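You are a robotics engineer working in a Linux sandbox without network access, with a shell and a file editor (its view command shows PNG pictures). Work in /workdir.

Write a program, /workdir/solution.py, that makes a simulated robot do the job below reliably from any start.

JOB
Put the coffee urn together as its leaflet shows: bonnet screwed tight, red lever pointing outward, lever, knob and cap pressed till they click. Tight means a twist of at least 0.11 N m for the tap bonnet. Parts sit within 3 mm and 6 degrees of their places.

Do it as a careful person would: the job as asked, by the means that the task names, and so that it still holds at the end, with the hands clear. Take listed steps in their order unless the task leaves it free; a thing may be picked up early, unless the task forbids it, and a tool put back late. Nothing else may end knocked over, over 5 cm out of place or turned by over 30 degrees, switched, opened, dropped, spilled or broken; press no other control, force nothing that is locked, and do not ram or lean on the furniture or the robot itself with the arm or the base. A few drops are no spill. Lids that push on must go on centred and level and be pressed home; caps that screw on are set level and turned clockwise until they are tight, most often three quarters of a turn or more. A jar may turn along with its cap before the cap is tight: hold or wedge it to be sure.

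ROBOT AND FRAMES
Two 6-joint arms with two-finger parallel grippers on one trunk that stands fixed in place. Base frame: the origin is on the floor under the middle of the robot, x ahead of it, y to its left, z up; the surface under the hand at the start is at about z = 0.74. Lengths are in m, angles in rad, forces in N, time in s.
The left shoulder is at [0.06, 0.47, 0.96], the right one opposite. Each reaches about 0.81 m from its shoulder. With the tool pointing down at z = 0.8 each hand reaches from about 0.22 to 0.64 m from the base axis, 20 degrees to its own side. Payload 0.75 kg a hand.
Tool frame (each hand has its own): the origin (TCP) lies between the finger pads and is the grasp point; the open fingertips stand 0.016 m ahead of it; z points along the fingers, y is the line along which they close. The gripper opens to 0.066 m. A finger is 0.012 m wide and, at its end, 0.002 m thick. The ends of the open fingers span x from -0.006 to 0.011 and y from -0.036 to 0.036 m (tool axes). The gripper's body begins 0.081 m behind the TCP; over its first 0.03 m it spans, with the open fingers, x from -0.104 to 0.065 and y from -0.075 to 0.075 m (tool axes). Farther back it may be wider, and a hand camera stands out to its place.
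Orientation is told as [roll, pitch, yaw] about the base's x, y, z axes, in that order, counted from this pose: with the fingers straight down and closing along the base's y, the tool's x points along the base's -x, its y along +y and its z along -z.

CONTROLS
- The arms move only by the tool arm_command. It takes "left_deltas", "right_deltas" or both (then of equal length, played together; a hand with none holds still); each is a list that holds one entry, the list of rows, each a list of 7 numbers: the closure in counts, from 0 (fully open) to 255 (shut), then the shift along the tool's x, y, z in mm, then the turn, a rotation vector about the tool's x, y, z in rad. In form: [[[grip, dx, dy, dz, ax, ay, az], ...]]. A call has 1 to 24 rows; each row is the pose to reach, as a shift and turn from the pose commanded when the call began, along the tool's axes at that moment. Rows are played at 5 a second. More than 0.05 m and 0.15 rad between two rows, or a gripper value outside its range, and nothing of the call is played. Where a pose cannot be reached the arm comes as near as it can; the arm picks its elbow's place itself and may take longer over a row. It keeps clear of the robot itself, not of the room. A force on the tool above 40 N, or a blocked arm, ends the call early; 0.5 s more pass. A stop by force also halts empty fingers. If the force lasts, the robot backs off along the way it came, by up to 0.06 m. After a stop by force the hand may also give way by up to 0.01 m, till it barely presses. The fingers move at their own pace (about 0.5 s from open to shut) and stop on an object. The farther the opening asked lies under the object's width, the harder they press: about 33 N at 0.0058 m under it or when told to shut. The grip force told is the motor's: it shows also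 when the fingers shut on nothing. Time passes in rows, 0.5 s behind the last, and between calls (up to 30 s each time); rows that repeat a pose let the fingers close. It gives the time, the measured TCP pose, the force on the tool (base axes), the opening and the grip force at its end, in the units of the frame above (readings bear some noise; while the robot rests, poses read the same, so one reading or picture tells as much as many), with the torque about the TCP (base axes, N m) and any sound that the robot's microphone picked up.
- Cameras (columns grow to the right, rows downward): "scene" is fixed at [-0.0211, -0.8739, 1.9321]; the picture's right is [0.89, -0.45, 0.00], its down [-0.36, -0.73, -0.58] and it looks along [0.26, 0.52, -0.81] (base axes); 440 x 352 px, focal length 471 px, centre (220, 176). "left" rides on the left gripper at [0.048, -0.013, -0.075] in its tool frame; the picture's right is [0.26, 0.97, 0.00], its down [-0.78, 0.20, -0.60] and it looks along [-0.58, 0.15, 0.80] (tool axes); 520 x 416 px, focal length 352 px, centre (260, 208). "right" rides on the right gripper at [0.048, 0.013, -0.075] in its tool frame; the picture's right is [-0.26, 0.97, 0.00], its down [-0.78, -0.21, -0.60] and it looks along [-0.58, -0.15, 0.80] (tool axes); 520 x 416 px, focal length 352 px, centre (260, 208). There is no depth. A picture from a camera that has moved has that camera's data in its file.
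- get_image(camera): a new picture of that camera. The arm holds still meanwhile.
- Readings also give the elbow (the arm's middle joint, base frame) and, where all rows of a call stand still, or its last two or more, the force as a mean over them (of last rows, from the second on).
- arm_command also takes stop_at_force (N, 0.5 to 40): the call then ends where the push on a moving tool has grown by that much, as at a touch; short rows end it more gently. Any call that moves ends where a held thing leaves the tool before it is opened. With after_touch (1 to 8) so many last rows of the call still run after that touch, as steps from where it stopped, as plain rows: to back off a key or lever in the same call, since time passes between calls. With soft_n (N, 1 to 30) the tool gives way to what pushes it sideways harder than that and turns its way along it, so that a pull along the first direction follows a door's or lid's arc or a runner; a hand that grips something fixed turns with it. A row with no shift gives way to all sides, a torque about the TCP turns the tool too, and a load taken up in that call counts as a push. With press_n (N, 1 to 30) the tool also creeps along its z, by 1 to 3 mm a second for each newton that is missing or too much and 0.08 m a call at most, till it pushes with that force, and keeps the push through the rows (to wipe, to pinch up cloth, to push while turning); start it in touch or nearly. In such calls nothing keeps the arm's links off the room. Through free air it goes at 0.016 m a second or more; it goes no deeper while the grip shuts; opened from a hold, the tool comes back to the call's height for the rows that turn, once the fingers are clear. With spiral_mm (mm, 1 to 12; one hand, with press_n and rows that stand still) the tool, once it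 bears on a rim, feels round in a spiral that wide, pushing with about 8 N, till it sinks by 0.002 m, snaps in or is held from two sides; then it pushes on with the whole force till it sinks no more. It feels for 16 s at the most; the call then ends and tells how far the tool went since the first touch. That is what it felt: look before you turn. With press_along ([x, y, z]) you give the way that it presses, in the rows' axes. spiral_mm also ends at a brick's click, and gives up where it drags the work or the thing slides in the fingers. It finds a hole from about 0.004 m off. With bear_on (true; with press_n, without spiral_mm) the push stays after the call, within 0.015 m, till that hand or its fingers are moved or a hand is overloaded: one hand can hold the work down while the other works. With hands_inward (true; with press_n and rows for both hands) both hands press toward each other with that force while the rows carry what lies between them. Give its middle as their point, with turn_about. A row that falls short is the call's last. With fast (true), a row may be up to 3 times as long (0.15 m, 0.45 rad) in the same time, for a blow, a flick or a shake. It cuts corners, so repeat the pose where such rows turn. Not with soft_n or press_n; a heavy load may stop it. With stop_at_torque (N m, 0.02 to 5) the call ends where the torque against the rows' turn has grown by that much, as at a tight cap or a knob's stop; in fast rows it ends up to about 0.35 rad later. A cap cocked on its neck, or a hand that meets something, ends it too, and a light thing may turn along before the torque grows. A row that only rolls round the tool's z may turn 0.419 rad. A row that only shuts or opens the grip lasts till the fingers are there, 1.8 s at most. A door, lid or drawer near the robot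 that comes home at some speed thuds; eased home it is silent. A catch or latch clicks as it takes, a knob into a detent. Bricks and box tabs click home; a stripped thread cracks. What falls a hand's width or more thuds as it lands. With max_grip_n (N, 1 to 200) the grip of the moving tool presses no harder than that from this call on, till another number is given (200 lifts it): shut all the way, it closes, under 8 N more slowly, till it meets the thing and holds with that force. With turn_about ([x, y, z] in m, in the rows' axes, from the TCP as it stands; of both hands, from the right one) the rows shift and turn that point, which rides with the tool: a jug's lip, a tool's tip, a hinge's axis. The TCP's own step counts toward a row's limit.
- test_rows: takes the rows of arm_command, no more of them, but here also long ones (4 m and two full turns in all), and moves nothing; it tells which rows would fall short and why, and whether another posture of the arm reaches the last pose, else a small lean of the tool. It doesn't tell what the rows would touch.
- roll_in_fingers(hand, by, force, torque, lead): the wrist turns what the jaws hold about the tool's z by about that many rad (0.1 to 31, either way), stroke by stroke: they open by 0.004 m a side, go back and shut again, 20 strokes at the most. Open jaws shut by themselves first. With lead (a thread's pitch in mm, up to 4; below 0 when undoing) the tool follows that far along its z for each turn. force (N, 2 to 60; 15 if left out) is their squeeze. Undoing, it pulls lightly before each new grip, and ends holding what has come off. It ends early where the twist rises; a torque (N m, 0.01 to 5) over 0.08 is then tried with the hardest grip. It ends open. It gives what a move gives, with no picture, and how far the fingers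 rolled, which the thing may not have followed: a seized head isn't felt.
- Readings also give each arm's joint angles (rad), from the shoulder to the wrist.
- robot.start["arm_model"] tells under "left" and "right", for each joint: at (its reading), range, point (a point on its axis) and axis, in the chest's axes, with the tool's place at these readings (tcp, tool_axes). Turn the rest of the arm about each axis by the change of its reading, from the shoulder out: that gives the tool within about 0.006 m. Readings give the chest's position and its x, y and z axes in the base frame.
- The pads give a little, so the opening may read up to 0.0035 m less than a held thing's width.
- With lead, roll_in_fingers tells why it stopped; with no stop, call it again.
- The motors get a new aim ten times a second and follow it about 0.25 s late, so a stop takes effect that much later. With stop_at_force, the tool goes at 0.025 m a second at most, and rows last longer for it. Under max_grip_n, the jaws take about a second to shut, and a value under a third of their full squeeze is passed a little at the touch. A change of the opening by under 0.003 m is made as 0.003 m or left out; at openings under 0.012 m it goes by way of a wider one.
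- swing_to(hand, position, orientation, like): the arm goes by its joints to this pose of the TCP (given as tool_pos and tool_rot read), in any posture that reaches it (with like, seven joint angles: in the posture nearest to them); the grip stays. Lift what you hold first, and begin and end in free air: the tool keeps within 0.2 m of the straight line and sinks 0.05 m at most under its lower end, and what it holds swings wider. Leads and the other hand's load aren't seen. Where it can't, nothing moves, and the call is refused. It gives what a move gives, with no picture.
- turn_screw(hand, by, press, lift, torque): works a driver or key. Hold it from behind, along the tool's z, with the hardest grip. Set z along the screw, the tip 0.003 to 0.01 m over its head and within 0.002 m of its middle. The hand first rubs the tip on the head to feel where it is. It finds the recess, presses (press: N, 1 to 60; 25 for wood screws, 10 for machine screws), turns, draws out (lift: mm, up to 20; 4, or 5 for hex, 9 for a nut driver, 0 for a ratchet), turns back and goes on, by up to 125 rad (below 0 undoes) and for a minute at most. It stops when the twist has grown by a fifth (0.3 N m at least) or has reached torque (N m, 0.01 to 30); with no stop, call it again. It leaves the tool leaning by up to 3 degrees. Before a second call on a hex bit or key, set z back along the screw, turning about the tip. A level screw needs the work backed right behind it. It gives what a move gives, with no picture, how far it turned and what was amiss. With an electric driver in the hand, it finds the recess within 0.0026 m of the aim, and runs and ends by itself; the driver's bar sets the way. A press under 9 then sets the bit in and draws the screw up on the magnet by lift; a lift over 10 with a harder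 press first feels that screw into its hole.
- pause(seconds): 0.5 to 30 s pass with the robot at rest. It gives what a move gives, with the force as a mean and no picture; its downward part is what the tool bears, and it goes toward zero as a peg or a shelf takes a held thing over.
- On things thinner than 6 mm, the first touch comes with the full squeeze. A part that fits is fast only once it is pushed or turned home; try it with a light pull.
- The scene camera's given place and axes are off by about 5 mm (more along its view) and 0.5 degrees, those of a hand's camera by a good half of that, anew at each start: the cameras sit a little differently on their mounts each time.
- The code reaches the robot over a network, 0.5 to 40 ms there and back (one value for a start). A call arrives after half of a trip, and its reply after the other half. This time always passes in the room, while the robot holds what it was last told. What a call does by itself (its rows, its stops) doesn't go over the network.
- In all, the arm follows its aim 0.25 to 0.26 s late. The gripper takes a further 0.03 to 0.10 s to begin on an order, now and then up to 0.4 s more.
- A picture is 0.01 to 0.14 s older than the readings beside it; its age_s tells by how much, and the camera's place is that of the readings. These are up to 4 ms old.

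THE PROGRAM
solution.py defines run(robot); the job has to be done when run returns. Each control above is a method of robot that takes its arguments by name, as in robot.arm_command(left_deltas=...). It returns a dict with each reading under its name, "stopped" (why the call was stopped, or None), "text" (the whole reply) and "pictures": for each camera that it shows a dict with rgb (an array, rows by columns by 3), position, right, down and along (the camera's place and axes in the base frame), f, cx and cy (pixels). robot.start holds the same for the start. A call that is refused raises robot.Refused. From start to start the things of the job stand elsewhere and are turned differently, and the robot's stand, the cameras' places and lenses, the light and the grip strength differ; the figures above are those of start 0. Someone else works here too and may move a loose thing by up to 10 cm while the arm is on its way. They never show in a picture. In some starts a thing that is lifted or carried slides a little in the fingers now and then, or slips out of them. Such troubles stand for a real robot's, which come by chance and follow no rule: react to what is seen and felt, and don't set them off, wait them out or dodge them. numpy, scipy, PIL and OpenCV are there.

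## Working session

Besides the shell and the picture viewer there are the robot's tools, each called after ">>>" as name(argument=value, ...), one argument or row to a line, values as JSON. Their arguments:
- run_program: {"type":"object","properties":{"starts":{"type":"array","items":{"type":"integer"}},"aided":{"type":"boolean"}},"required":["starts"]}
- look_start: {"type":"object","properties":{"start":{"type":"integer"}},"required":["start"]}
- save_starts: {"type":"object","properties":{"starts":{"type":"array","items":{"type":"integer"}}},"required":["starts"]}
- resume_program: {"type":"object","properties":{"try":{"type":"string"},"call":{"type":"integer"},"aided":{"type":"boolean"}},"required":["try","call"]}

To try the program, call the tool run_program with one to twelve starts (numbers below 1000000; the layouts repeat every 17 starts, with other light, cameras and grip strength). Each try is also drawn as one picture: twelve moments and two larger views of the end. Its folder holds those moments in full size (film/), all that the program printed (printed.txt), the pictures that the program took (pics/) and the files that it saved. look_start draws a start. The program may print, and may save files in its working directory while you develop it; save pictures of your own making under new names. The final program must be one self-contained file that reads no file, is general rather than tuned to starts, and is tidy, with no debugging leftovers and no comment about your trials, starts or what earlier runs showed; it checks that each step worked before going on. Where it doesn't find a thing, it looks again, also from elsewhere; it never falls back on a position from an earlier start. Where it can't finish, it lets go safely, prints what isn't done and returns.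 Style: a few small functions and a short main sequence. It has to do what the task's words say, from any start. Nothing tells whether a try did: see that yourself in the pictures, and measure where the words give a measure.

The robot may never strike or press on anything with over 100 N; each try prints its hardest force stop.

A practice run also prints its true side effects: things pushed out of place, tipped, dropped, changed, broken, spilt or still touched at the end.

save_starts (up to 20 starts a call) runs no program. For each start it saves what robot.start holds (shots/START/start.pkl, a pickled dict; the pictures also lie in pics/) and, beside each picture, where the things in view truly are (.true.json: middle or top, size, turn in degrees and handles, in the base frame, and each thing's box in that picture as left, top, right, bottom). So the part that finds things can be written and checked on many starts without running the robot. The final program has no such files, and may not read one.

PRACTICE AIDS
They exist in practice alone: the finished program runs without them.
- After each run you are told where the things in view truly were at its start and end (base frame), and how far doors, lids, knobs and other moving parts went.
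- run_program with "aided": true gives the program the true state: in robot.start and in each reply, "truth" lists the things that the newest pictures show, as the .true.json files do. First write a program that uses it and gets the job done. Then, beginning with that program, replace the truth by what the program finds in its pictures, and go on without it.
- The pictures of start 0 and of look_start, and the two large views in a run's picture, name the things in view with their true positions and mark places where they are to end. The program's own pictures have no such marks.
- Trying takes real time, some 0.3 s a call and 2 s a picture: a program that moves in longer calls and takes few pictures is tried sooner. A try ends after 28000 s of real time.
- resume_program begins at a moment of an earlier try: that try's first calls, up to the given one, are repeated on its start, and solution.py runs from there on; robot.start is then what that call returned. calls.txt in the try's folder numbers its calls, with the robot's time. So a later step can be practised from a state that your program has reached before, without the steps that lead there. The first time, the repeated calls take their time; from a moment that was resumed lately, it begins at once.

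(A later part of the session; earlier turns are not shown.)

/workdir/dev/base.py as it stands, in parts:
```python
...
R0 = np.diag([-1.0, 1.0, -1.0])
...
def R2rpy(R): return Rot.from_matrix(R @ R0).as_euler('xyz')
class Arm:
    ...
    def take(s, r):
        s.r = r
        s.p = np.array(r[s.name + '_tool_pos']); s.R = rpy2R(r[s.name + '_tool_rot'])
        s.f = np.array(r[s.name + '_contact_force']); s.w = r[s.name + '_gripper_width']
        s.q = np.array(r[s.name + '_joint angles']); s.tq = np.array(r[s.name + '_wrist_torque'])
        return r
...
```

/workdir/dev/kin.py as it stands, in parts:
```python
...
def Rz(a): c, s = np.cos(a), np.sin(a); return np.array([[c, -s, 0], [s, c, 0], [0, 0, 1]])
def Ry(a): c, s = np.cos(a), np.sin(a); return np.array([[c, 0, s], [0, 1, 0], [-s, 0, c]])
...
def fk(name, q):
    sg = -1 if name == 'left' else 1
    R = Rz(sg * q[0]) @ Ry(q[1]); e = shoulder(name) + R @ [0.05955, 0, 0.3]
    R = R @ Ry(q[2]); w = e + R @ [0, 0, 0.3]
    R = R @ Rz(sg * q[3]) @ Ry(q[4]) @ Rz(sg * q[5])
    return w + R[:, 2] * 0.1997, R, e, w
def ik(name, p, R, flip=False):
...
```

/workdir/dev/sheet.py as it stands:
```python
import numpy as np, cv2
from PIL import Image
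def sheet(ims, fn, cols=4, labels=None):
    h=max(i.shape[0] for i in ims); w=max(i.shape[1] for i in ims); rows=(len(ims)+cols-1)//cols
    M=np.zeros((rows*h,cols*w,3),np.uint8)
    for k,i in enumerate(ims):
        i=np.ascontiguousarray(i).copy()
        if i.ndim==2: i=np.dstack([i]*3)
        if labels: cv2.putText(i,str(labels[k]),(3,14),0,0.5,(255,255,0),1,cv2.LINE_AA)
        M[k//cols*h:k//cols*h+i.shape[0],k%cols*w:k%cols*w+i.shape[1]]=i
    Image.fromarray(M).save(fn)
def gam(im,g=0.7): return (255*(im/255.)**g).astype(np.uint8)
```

View /workdir/view/a.png

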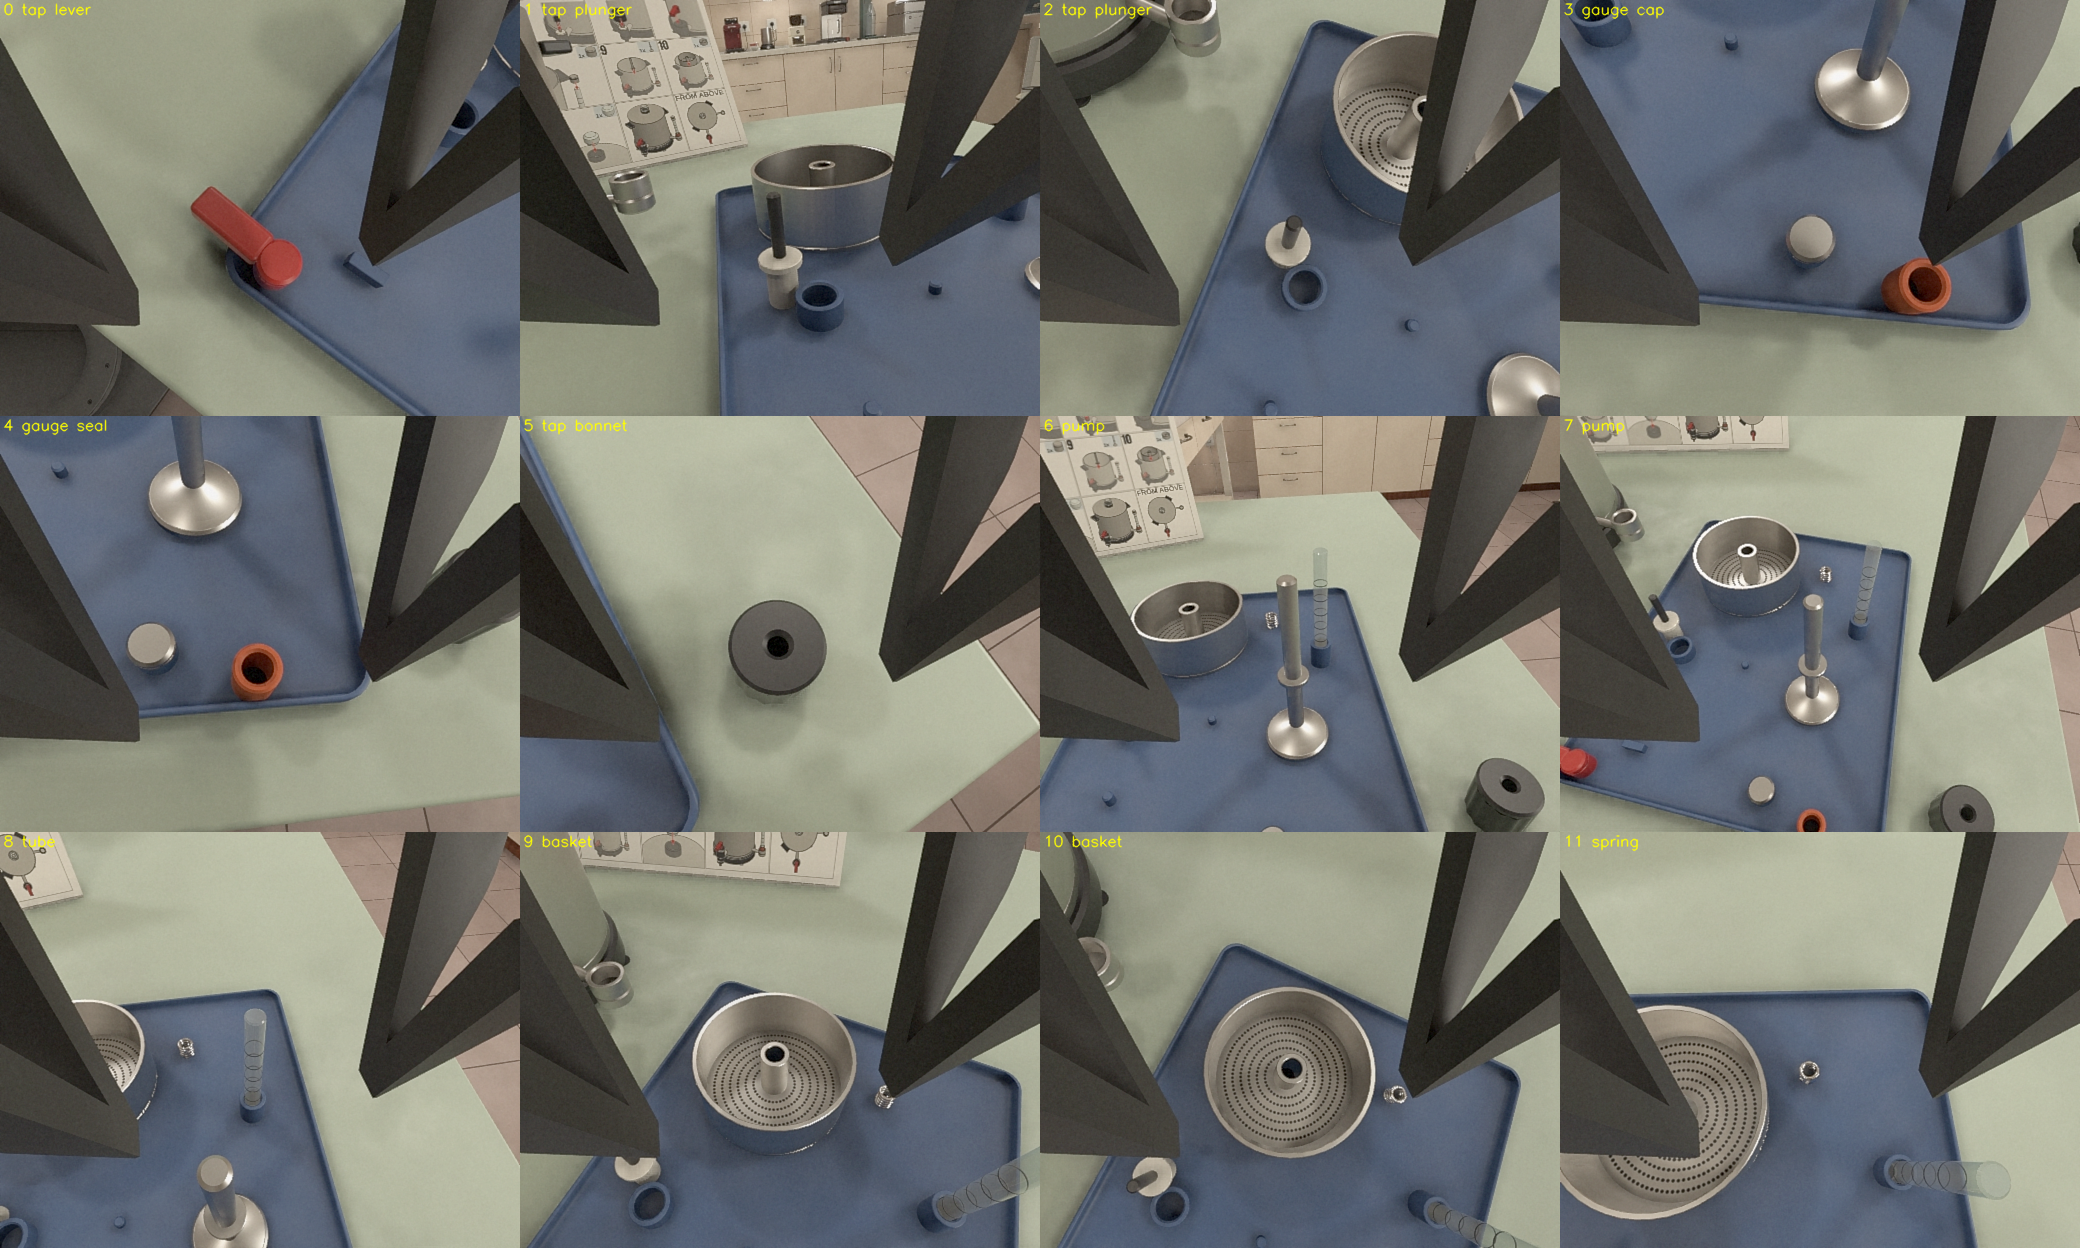

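View /workdir/view/b.png

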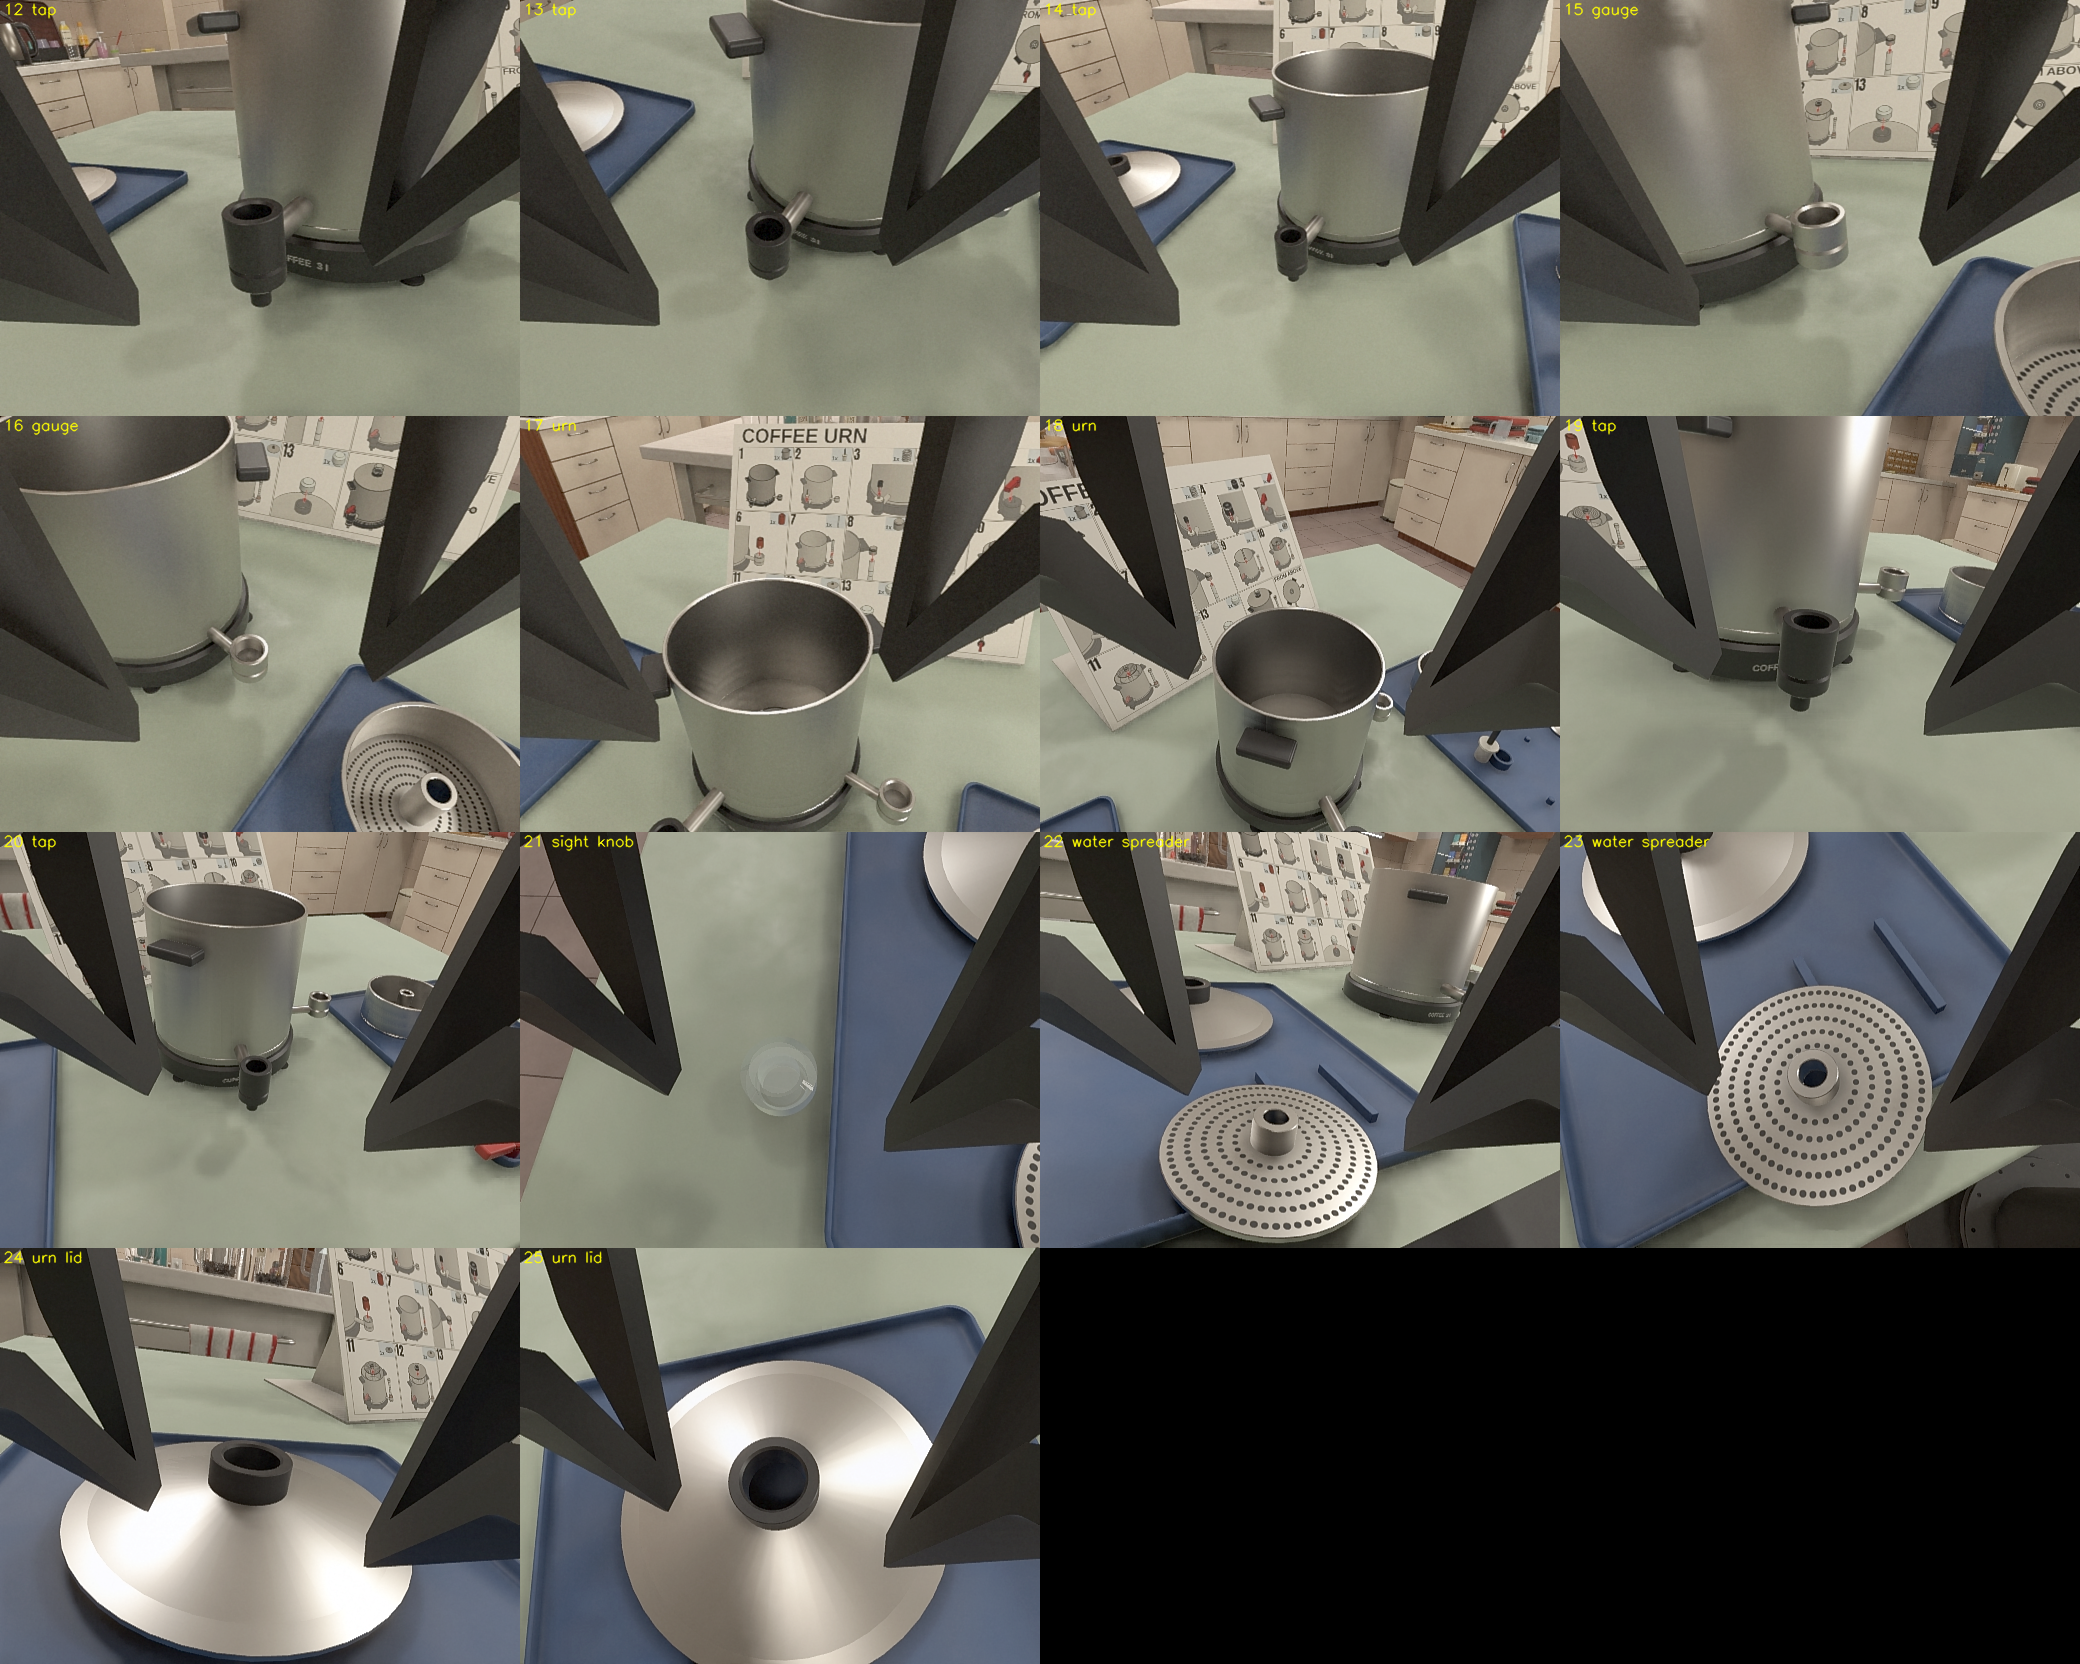

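```bash
cd /workdir
cat > dev/geo.py <<'E'
import numpy as np, cv2
from kin import *
from scipy.spatial.transform import Rotation as Rot
def rotv(v): return Rot.from_rotvec(v).as_matrix()
class Cam:
    def __init__(s, pic, p=None, R=None):
        s.f, s.c = pic['f'], np.array([pic['cx'], pic['cy']]) - 0.5
        s.p = np.array(pic['position']) if p is None else p
        s.R = Rot.from_matrix(np.c_[pic['right'], pic['down'], pic['along']]).as_matrix() if R is None else R
        s.pic = pic
    def moved(s, d): return Cam(s.pic, s.p + d[:3], rotv(d[3:]) @ s.R)
    def px(s, P):
        Q = (P - s.p) @ s.R
        return s.c + s.f * Q[..., :2] / np.maximum(Q[..., 2:], 1e-3)
    def ray(s, uv):
        uv = np.asarray(uv, float); return np.concatenate([(uv - s.c) / s.f, np.ones(uv.shape[:-1] + (1,))], -1) @ s.R.T
    def hit(s, uv, z):
        d = s.ray(uv); return s.p + d * ((z - s.p[2]) / d[..., 2])[..., None]
def blocked(prof, P, eye, eps=4e-4):
    """which points (object frame) are hidden from eye by the solid of revolution"""
    D = eye - P; L = np.linalg.norm(D, axis=1); D = D / L[:, None]
    r0, z0 = prof[:-1].T; dr, dz = np.diff(prof, axis=0).T
    flat = np.abs(dz) < 1e-7
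    k = dr / np.where(flat, 1, dz)
    px, py, pz = P.T[:, :, None]; dx, dy, dzz = D.T[:, :, None]
    g = r0 + k * (pz - z0); h = k * dzz
    a = dx * dx + dy * dy - h * h; b = px * dx + py * dy - g * h; c = px * px + py * py - g * g
    disc = b * b - a * c; sq = np.sqrt(np.maximum(disc, 0)); a = np.where(np.abs(a) < 1e-12, 1e-12, a)
    out = np.zeros((len(P), len(r0)), bool)
    for sg in (-1, 1):
        t = (-b + sg * sq) / a; u = (pz + t * dzz - z0) / np.where(flat, 1, dz)
        out |= ~flat & (disc > 1e-12) & (t > eps) & (t < L[:, None]) & (u >= 0) & (u <= 1)
    t = (z0 - pz) / np.where(np.abs(dzz) < 1e-9, 1e-9, dzz); r = np.hypot(px + t * dx, py + t * dy)
    out |= flat & (t > eps) & (t < L[:, None]) & ((r - r0) * (r - r0 - dr) <= 0)
    return out.any(1)
def outline(prof, eye, step):
    """visible creases and silhouettes: points, tangents, (vertex index a, b, mix, angle)"""
    I = []
    rho, phi = np.hypot(*eye[:2]), np.arctan2(eye[1], eye[0])
    for i, (r, z) in enumerate(prof):
        if r > 1e-6:
            n = int(np.clip(2 * np.pi * r / step, 12, 160)); I.append(np.c_[np.full(n, i), np.full(n, i), np.zeros(n), phi + np.arange(n) * 2 * np.pi / n])
        if i and prof[i][1] - prof[i - 1][1] > 1e-3:
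            ra, za = prof[i - 1]; c = (ra + (r - ra) * (eye[2] - za) / (z - za)) / rho
            if abs(c) < 1:
                n = int(np.clip((z - za) / step, 1, 40))
                for sg in (-1, 1): I.append(np.c_[np.full(n, i - 1), np.full(n, i), (np.arange(n) + .5) / n, np.full(n, phi + sg * np.arccos(c))])
    I = np.vstack(I); P, T = points(prof, I)
    ok = ~blocked(prof, P + np.where(I[:, :1] != I[:, 1:2], 3e-5, 0) * np.c_[np.cos(I[:, 3]), np.sin(I[:, 3]), 0 * I[:, 3]], eye)
    return P[ok], T[ok], I[ok]
def points(prof, I):
    a, b = prof[I[:, 0].astype(int)], prof[I[:, 1].astype(int)]; m = a + (b - a) * I[:, 2:3]; c, s = np.cos(I[:, 3]), np.sin(I[:, 3])
    P = np.c_[m[:, 0] * c, m[:, 0] * s, m[:, 1]]; d = b - a
    T = np.where(I[:, :1] == I[:, 1:2], np.c_[-s, c, 0 * s], np.c_[d[:, 0] * c, d[:, 0] * s, d[:, 1]])
    return P, T / np.linalg.norm(T, axis=1)[:, None]
def rrect(hx, hy, r, z, step):
    P = []
    for k, (sx, sy) in enumerate([(1, 1), (-1, 1), (-1, -1), (1, -1)]):
        a = k * np.pi / 2 + np.linspace(0, np.pi / 2, 6); P += list(np.c_[sx * (hx - r) + r * np.cos(a), sy * (hy - r) + r * np.sin(a)])
    P = np.array(P + P[:1]); s = np.r_[0, np.cumsum(np.linalg.norm(np.diff(P, axis=0), axis=1))]
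    f = lambda t: np.c_[np.interp(t, s, P[:, 0]), np.interp(t, s, P[:, 1]), np.full(len(t), z)]
    t = np.arange(0, s[-1] - 1e-4, step); T = f(t + 1e-4) - f(t)
    return f(t), T / np.linalg.norm(T, axis=1)[:, None]
def draw(im, uv, scale=1, col=(255, 255, 0), rad=0):
    for u, v in uv:
        if abs(u) < 5000 and abs(v) < 5000: cv2.circle(im, (int(round((u + .5) * scale - .5)), int(round((v + .5) * scale - .5))), rad, col, -1)
E
cat > dev/ov.py <<'E'
import sys,pickle; sys.path.insert(0,'dev')
from sheet import *; from geo import *
L=pickle.load(open('runs/006_start0/log.pkl','rb'))
T={}
for l in L:
    for t in l['truth']: T[t['name']+('L' if t['name']=='parts tray' and t['centre'][1]>0 else '')]=t
print(T['coffee urn leaflet'], T['tap spring'])
ims=[]
for i in [2,7,9,17,18,22]:
    l=L[i];c=Cam(l['pic']);im=gam(l['pic']['rgb']).copy()
    for n,t in T.items():
        o=np.array(t['centre']);o[2]=t['foot_top_z'][0];R=Rz(np.radians(t['yaw']))
        if 'tray' in n: P,_=rrect(.1325,.1625,.012,.013,.004)
        elif 'leaflet' in n: continue
        else:
            r,h=t['size'][0]/2,t['size'][2]
            if 'coffee' in n: o=o+R@[-.025,.032,0];r=.08
            P,_,_=outline(np.array([[0,0],[r,0],[r,h],[0,h]]),(c.p-o)@R,.003)
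        draw(im,c.px(P@R.T+o),1,(255,255,0),1)
    ims.append(im[::-1,::-1])
sheet(ims,'view/a.png',3)
E
python3 dev/ov.py
```

```text
{'name': 'coffee urn leaflet', 'centre': [0.821, -0.055, 0.873], 'size': [0.42, 0.193, 0.265], 'yaw': -73.0, 'tilt': 0, 'foot_top_z': [0.74, 1.005]} {'name': 'tap spring', 'centre': [0.521, -0.402, 0.752], 'size': [0.013, 0.013, 0.016], 'yaw': -83.0, 'tilt': 0, 'foot_top_z': [0.744, 0.76]}
```

View /workdir/view/a.png

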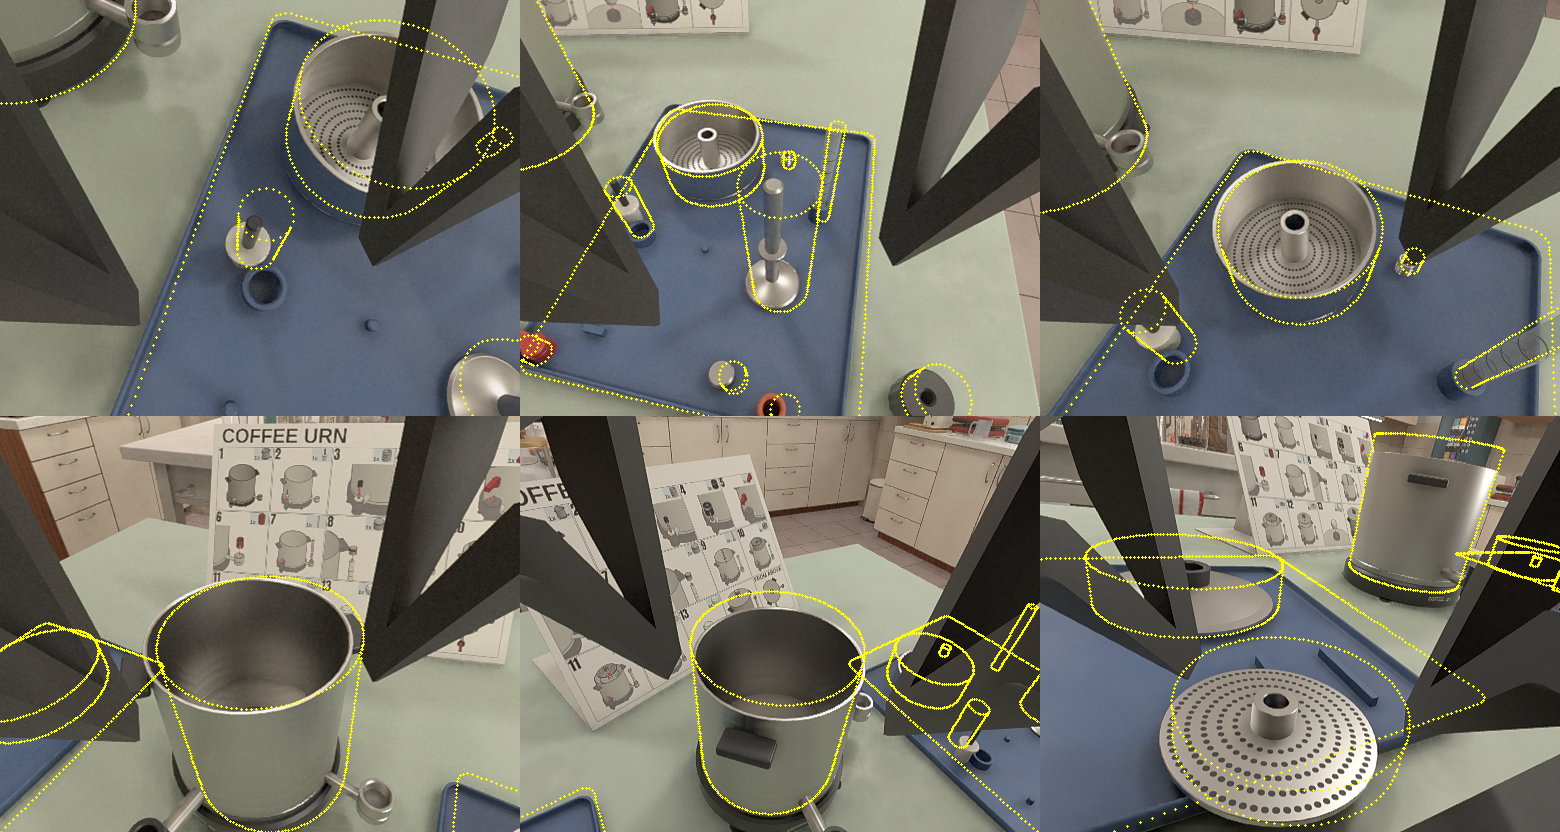

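```bash
cd /workdir; cat > dev/e3.py <<'E'
LOG = []
def run(robot):
    A = Arm(robot, 'right'); L = Arm(robot, 'left')
    L.take(robot.swing_to(hand='left', position=[0.3, 0.4, 1.05], orientation=[0, 0, 0]))
    for pos, tilt, az in (([0.33, -0.12, 0.87], 0.6, 0.7), ([0.55, -0.05, 0.99], 0.9, 0.7), ([0.3, -0.5, 0.92], 0.1, 0)):
        R = Rz(az) @ Ry(-tilt) @ R0; p = np.array(pos); q0 = ik('right', p, R)
        A.take(robot.swing_to(hand='right', position=list(A.p[:2]) + [1.05], orientation=list(R2rpy(A.R))))
        A.take(robot.swing_to(hand='right', position=pos[:2] + [1.02], orientation=list(R2rpy(R)), like=list(np.insert(q0, 2, 0))))
        A.take(robot.swing_to(hand='right', position=pos, orientation=list(R2rpy(R)), like=list(np.insert(q0, 2, 0))))
        C = [p, R]
        def cmd(qs, tag):
            rows = []
            for q in qs:
                p1, R1 = fk('right', q)[:2]
                rows.append([0, *(C[1].T @ (p1 - C[0]) * 1000), *Rot.from_matrix(C[1].T @ R1).as_rotvec()])
            A.rows(rows); C[:] = [p1, R1]
            LOG.append(dict(tag=tag, qc=qs[-1], q=A.q, p=A.p, R=A.R, f=A.f, tq=A.tq, t=A.r['t'], q0=q0))
        cmd([q0], 'start')
        for j in range(6):
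            for d in [2, 4, 6, 8, 12, 16, 24, 22, 20, 18, 16, 12, 8, 4, 0, -8, -16, 0]:
                q = q0.copy(); q[j] += d * 0.001 * (1.5 if j else 1); cmd([q], f'j{j}')
        for k in range(3): cmd([q0] * 5, 'hold')
        for amp in (0.02, -0.02, 0.03):
            cmd([q0 + amp * (-1) ** k * (1 - k / 10) for k in range(11)], 'dither')
            cmd([q0 + amp * (-1) ** (k // 2) * (1 - (k // 2) / 10) for k in range(21)], 'dither2')
    pickle.dump(LOG, open('log.pkl', 'wb'))
E
cat dev/kin.py dev/base.py dev/e3.py > solution.py
```

```text
(no output)
```

>>> run_program(
  starts=[0],
)

```text
start 0: the program crashed; ended at 103 s after 121 calls; force stops 0; side effects: none; picture: runs/007_start0/film.png
truly, at the start (base frame, m): coffee urn middle [0.494, -0.076, 0.827], turned -97.0 degrees; pump tube middle [0.371, -0.421, 0.817], turned 15.0 degrees; grounds basket middle [0.5, -0.32, 0.768], turned -90.0 degrees; water spreader middle [0.286, 0.265, 0.762], turned 107.0 degrees; urn lid middle [0.483, 0.267, 0.763], turned -113.0 degrees; tap plunger middle [0.406, -0.269, 0.777], turned -123.0 degrees; gauge seal middle [0.27, -0.444, 0.757], turned 33.0 degrees; gauge tube middle [0.455, -0.45, 0.805], turned -90.0 degrees; sight knob middle [0.336, 0.423, 0.754], turned -78.0 degrees; tap bonnet middle [0.301, -0.55, 0.757], turned -53.0 degrees; tap lever middle [0.274, -0.238, 0.754], turned 176.0 degrees; gauge cap middle [0.286, -0.401, 0.752], turned 6.0 degrees; parts tray middle [0.42, 0.265, 0.746], turned -90.0 degrees; parts tray middle [0.42, -0.365, 0.755], turned -90.0 degrees
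truly, at the end (base frame, m): coffee urn middle [0.494, -0.076, 0.827], turned -97.0 degrees; pump tube middle [0.371, -0.421, 0.817], turned 15.0 degrees; grounds basket middle [0.5, -0.32, 0.768], turned -90.0 degrees; water spreader middle [0.286, 0.265, 0.762], turned 107.0 degrees; urn lid middle [0.483, 0.267, 0.763], turned -113.0 degrees; tap plunger middle [0.406, -0.269, 0.777], turned -123.0 degrees; gauge seal middle [0.27, -0.444, 0.757], turned 33.0 degrees; gauge tube middle [0.455, -0.45, 0.805], turned -90.0 degrees; sight knob middle [0.336, 0.423, 0.754], turned -78.0 degrees; tap bonnet middle [0.301, -0.55, 0.757], turned -53.0 degrees; tap lever middle [0.274, -0.238, 0.754], turned 176.0 degrees; gauge cap middle [0.286, -0.401, 0.752], turned 6.0 degrees; parts tray middle [0.42, -0.365, 0.755], turned -90.0 degrees; parts tray middle [0.42, 0.265, 0.746], turned -90.0 degrees
Traceback (most recent call last):
  File "solution.py", line 91, in run
    cmd([q0 + amp * (-1) ** k * (1 - k / 10) for k in range(11)], 'dither')
    ~~~^^^^^^^^^^^^^^^^^^^^^^^^^^^^^^^^^^^^^^^^^^^^^^^^^^^^^^^^^^^^^^^^^^^^
  File "solution.py", line 83, in cmd
    A.rows(rows); C[:] = [p1, R1]
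    ~~~~~~^^^^^^
  File "solution.py", line 46, in rows
    return s.take(s.robot.arm_command(**{s.name + '_deltas': [[list(map(float, x)) for x in rows]]}, **kw))
                  ~~~~~~~~~~~~~~~~~~~^^^^^^^^^^^^^^^^^^^^^^^^^^^^^^^^^^^^^^^^^^^^^^^^^^^^^^^^^^^^^^^^^^^^^
Refused: row 2 steps farther than a row can; nothing moved
```

```bash
cd /workdir; sed -i 's/A.rows(rows); C/A.rows(rows, fast=tag.startswith("dither")); C/; s/^        for k in range(3): cmd/        pickle.dump(LOG, open("log.pkl", "wb"))\n&/' dev/e3.py; cat dev/kin.py dev/base.py dev/e3.py > solution.py
```

```text
(no output)
```

>>> run_program(
  starts=[0],
)

```text
start 0: the program ran to its end; ended at 329 s after 364 calls; force stops 0; side effects: none; picture: runs/008_start0/film.png
truly, at the start (base frame, m): coffee urn middle [0.494, -0.076, 0.827], turned -97.0 degrees; pump tube middle [0.371, -0.421, 0.817], turned 15.0 degrees; grounds basket middle [0.5, -0.32, 0.768], turned -90.0 degrees; water spreader middle [0.286, 0.265, 0.762], turned 107.0 degrees; urn lid middle [0.483, 0.267, 0.763], turned -113.0 degrees; tap plunger middle [0.406, -0.269, 0.777], turned -123.0 degrees; gauge seal middle [0.27, -0.444, 0.757], turned 33.0 degrees; gauge tube middle [0.455, -0.45, 0.805], turned -90.0 degrees; sight knob middle [0.336, 0.423, 0.754], turned -78.0 degrees; tap bonnet middle [0.301, -0.55, 0.757], turned -53.0 degrees; tap lever middle [0.274, -0.238, 0.754], turned 176.0 degrees; gauge cap middle [0.286, -0.401, 0.752], turned 6.0 degrees; parts tray middle [0.42, 0.265, 0.746], turned -90.0 degrees; parts tray middle [0.42, -0.365, 0.755], turned -90.0 degrees
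truly, at the end (base frame, m): coffee urn middle [0.494, -0.076, 0.827], turned -97.0 degrees; pump tube middle [0.371, -0.421, 0.817], turned 15.0 degrees; grounds basket middle [0.5, -0.32, 0.768], turned -90.0 degrees; water spreader middle [0.286, 0.265, 0.762], turned 107.0 degrees; urn lid middle [0.483, 0.267, 0.763], turned -113.0 degrees; tap plunger middle [0.406, -0.269, 0.777], turned -123.0 degrees; tap spring middle [0.521, -0.402, 0.752], turned -83.0 degrees; gauge seal middle [0.27, -0.444, 0.757], turned 33.0 degrees; gauge tube middle [0.455, -0.45, 0.805], turned -90.0 degrees; sight knob middle [0.336, 0.423, 0.754], turned -78.0 degrees; tap bonnet middle [0.301, -0.55, 0.757], turned -53.0 degrees; gauge cap middle [0.286, -0.401, 0.752], turned 6.0 degrees; parts tray middle [0.42, -0.365, 0.755], turned -90.0 degrees; parts tray middle [0.42, 0.265, 0.746], turned -90.0 degrees
```

```bash
cd /workdir; python3 -c "
import sys,pickle,glob; sys.path.insert(0,'dev')
from kin import *
np.set_printoptions(precision=1,suppress=True,linewidth=200)
L=pickle.load(open(sorted(glob.glob('runs/*/log.pkl'))[-1],'rb'))
last=None
for l in L:
    q=ik('right',l['p'],l['R']); t=l['tag']
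    if t[0]=='j':
        j=int(t[1])
        if t!=last: print('\n',t,end=' ')
        print('%.0f:%.1f'%((l['qc']-l['q0'])[j]*1e3,(q-l['q0'])[j]*1e3),end=' ')
    else: print('\n',t,(q-l['q0'])*1e3,l['f'],l['t'],end='')
    last=t
"
```

```text
 start [-0.6  3.3 -1.3  0.3  7.6 -1.3] [0.5 0.2 2.8] 6.0
 j0 2:-0.1 4:3.7 6:2.8 8:4.2 12:10.1 16:12.6 24:18.8 22:18.3 20:18.2 18:18.6 16:17.1 12:15.5 8:11.5 4:5.3 0:-2.6 -8:-7.4 -16:-14.3 0:-1.9 
 j1 3:8.3 6:10.9 9:13.3 12:16.5 18:22.0 24:26.3 36:37.7 33:39.1 30:39.1 27:39.1 24:39.3 18:39.3 12:38.3 6:32.8 0:27.8 -12:12.8 -24:1.2 0:1.1 
 j2 3:6.6 6:10.8 9:10.6 12:10.9 18:22.9 24:25.2 36:34.0 33:34.9 30:35.2 27:34.0 24:33.0 18:29.9 12:26.2 6:18.6 0:8.4 -12:-2.6 -24:-15.0 0:0.7 
 j3 3:-4.2 6:-6.1 9:9.7 12:9.0 18:17.1 24:27.4 36:39.4 33:50.6 30:45.5 27:38.2 24:47.4 18:10.6 12:22.3 6:21.7 0:13.3 -12:-13.1 -24:-24.7 0:10.4 
 j4 3:-0.9 6:7.5 9:9.7 12:7.5 18:13.6 24:23.5 36:30.4 33:32.0 30:35.3 27:35.5 24:20.6 18:18.3 12:20.6 6:7.8 0:2.5 -12:-6.5 -24:-19.2 0:-4.4 
 j5 3:-11.4 6:-10.6 9:-16.0 12:1.2 18:22.1 24:32.6 36:32.1 33:29.8 30:15.2 27:14.5 24:13.8 18:15.9 12:13.9 6:15.1 0:22.8 -12:-12.8 -24:-5.1 0:-12.0 
 hold [-0.6 11.   5.4  2.9  1.  -1.5] [0.  1.3 1. ] 86.1
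 hold [-1.4 10.9  6.1  5.2 -0.4 -4.3] [0.  0.9 1. ] 87.6
 hold [-1.4 10.9  6.1  5.2 -0.4 -4.3] [-0.5  0.6  0.3] 89.1
 dither [-1.1 14.1  6.6  2.5 -5.1 -6. ] [ 1.   0.9 -0.2] 91.8
 dither2 [  1.6  15.    4.  -19.1   1.1  19.3] [0.6 2.2 0.2] 96.5
 dither [  0.3  13.2  10.   23.1   0.1 -24.2] [-0.5 -0.6 -0.8] 99.3
 dither2 [-0.1 16.8  6.  -3.4  1.3  6.8] [ 0.2  0.4 -1.9] 104.1
 dither [ 3.7 14.5 10.5 -4.9 -1.6  3.3] [ 0.3  1.6 -0.9] 106.8
 dither2 [ -3.3  18.6   7.8 -10.3  -2.1   7.1] [ 1.1  0.8 -1.7] 111.6
 start [-4.1  7.8 -0.6 12.4  6.7 -9.4] [0.8 1.  2.3] 115.8
 j0 2:-3.5 4:0.3 6:1.5 8:3.8 12:10.1 16:15.7 24:23.1 22:22.4 20:22.6 18:20.9 16:17.1 12:15.4 8:11.5 4:8.9 0:5.5 -8:-6.7 -16:-14.0 0:-2.6 
 j1 3:11.4 6:11.9 9:13.5 12:17.4 18:23.7 24:29.1 36:41.9 33:43.0 30:43.1 27:43.0 24:43.1 18:42.7 12:42.6 6:42.7 0:39.6 -12:26.2 -24:13.4 0:13.2 
 j2 3:9.3 6:13.5 9:12.2 12:13.7 18:18.4 24:23.1 36:38.1 33:39.7 30:39.3 27:37.5 24:36.2 18:31.5 12:24.0 6:19.9 0:15.6 -12:4.3 -24:-9.0 0:-4.9 
 j3 3:-0.8 6:-1.1 9:15.9 12:7.7 18:24.4 24:32.4 36:24.5 33:27.1 30:27.3 27:26.8 24:21.3 18:21.7 12:10.3 6:-7.4 0:-8.8 -12:-13.4 -24:-9.6 0:-1.5 
 j4 3:1.5 6:4.6 9:4.2 12:3.5 18:11.1 24:22.7 36:42.6 33:43.8 30:39.9 27:28.8 24:28.8 18:19.4 12:18.2 6:13.4 0:1.7 -12:-7.7 -24:-16.8 0:-1.5 
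 j5 3:4.0 6:2.8 9:-0.3 12:0.1 18:22.1 24:18.7 36:32.6 33:32.6 30:39.9 27:36.3 24:15.4 18:26.6 12:20.1 6:12.8 0:3.0 -12:-10.3 -24:-27.6 0:-10.2 
 hold [-0.9 15.4 11.1  3.1  0.5 -5.1] [-1.6 -1.2 -0.1] 195.2
 hold [-0.9 15.3 10.9  3.1  0.8 -5.1] [-2.1 -0.5 -0.6] 196.7
 hold [-0.9 15.6  9.9  3.1  1.4 -5.1] [-1.6 -1.9 -0.6] 198.2
 dither [-0.2 15.3 13.  -5.5  2.8 -1.9] [-3.8 -3.4 -0.8] 200.9
 dither2 [ -2.   17.3  12.3 -10.1   6.5   8.2] [0.4 0.8 0.1] 205.7
 dither [  0.8  16.9   5.2  11.9   8.7 -10.2] [-1.7 -1.3  0.4] 208.4
 dither2 [ 3.3 17.  14.9 -6.  -2.8  8. ] [-2.3 -2.4 -0.5] 213.1
 dither [-1.5 24.4  9.2 -4.3 -2.5  3.3] [3.9 3.5 0.3] 215.8
 dither2 [-0.4 13.7 14.3  1.  -1.  -6.7] [-0.3 -0.4  0. ] 220.5
 start [ 4.4  1.8 -1.2 -2.7  5.1  5.9] [0.5 0.7 2.1] 225.1
 j0 2:4.2 4:4.2 6:4.1 8:10.1 12:14.1 16:17.8 24:19.8 22:21.6 20:20.6 18:19.8 16:11.0 12:13.3 8:13.2 4:7.8 0:3.5 -8:-10.3 -16:-16.9 0:-4.3 
 j1 3:6.8 6:9.1 9:9.3 12:8.9 18:15.3 24:21.8 36:33.7 33:33.9 30:34.8 27:34.9 24:35.3 18:34.8 12:29.3 6:21.9 0:16.6 -12:5.1 -24:-12.8 0:-3.9 
 j2 3:6.1 6:6.5 9:8.8 12:12.6 18:17.2 24:21.8 36:31.1 33:32.3 30:33.5 27:32.9 24:31.8 18:32.1 12:28.9 6:16.4 0:13.7 -12:-0.7 -24:-10.8 0:-0.5 
 j3 3:-0.6 6:6.8 9:6.8 12:6.8 18:8.6 24:22.8 36:30.5 33:31.4 30:30.7 27:30.8 24:28.2 18:19.4 12:19.5 6:6.8 0:6.6 -12:-5.8 -24:-15.2 0:-4.0 
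 j4 3:0.2 6:-0.2 9:4.6 12:4.6 18:9.5 24:20.0 36:31.1 33:31.1 30:31.1 27:31.1 24:26.0 18:20.6 12:16.5 6:10.6 0:4.7 -12:-8.7 -24:-23.3 0:-6.3 
 j5 3:-0.3 6:2.1 9:2.1 12:-0.8 18:10.3 24:10.2 36:33.1 33:33.5 30:33.5 27:33.5 24:31.2 18:31.3 12:21.7 6:-1.4 0:1.3 -12:-6.9 -24:-24.6 0:-12.5 
 hold [ -0.2   7.2   4.4   0.3   1.6 -12.5] [-1.3 -0.1 -0.2] 304.1
 hold [ -0.6   7.6   4.    0.4   1.5 -12.9] [-1.   0.7  0.6] 305.6
 hold [ -0.6   7.6   4.    0.4   1.5 -12.9] [-0.3 -0.4  0.5] 307.1
 dither [-1.3  5.7  8.7  0.5 -0.2 -3.7] [2.4 0.1 0.2] 309.8
 dither2 [1.1 9.  2.5 0.1 1.6 0.9] [-0.9  0.7 -0.3] 314.6
 dither [-4.8 11.6  3.3  2.  -0.5 -8.1] [ 2.5 -0.4  0.1] 317.3
 dither2 [-0.5  8.2  9.5 -0.1 -1.6 -0.7] [ 1.9 -1.  -0.6] 322.0
 dither [-5.1 11.9  6.2 -1.4 -7.3 -2.6] [ 1.2 -0.6  0.7] 324.7
 dither2 [ 2.5 15.2  7.2 -1.7 -4.5  1.2] [ 2.5  0.7 -0.5] 329.4
```

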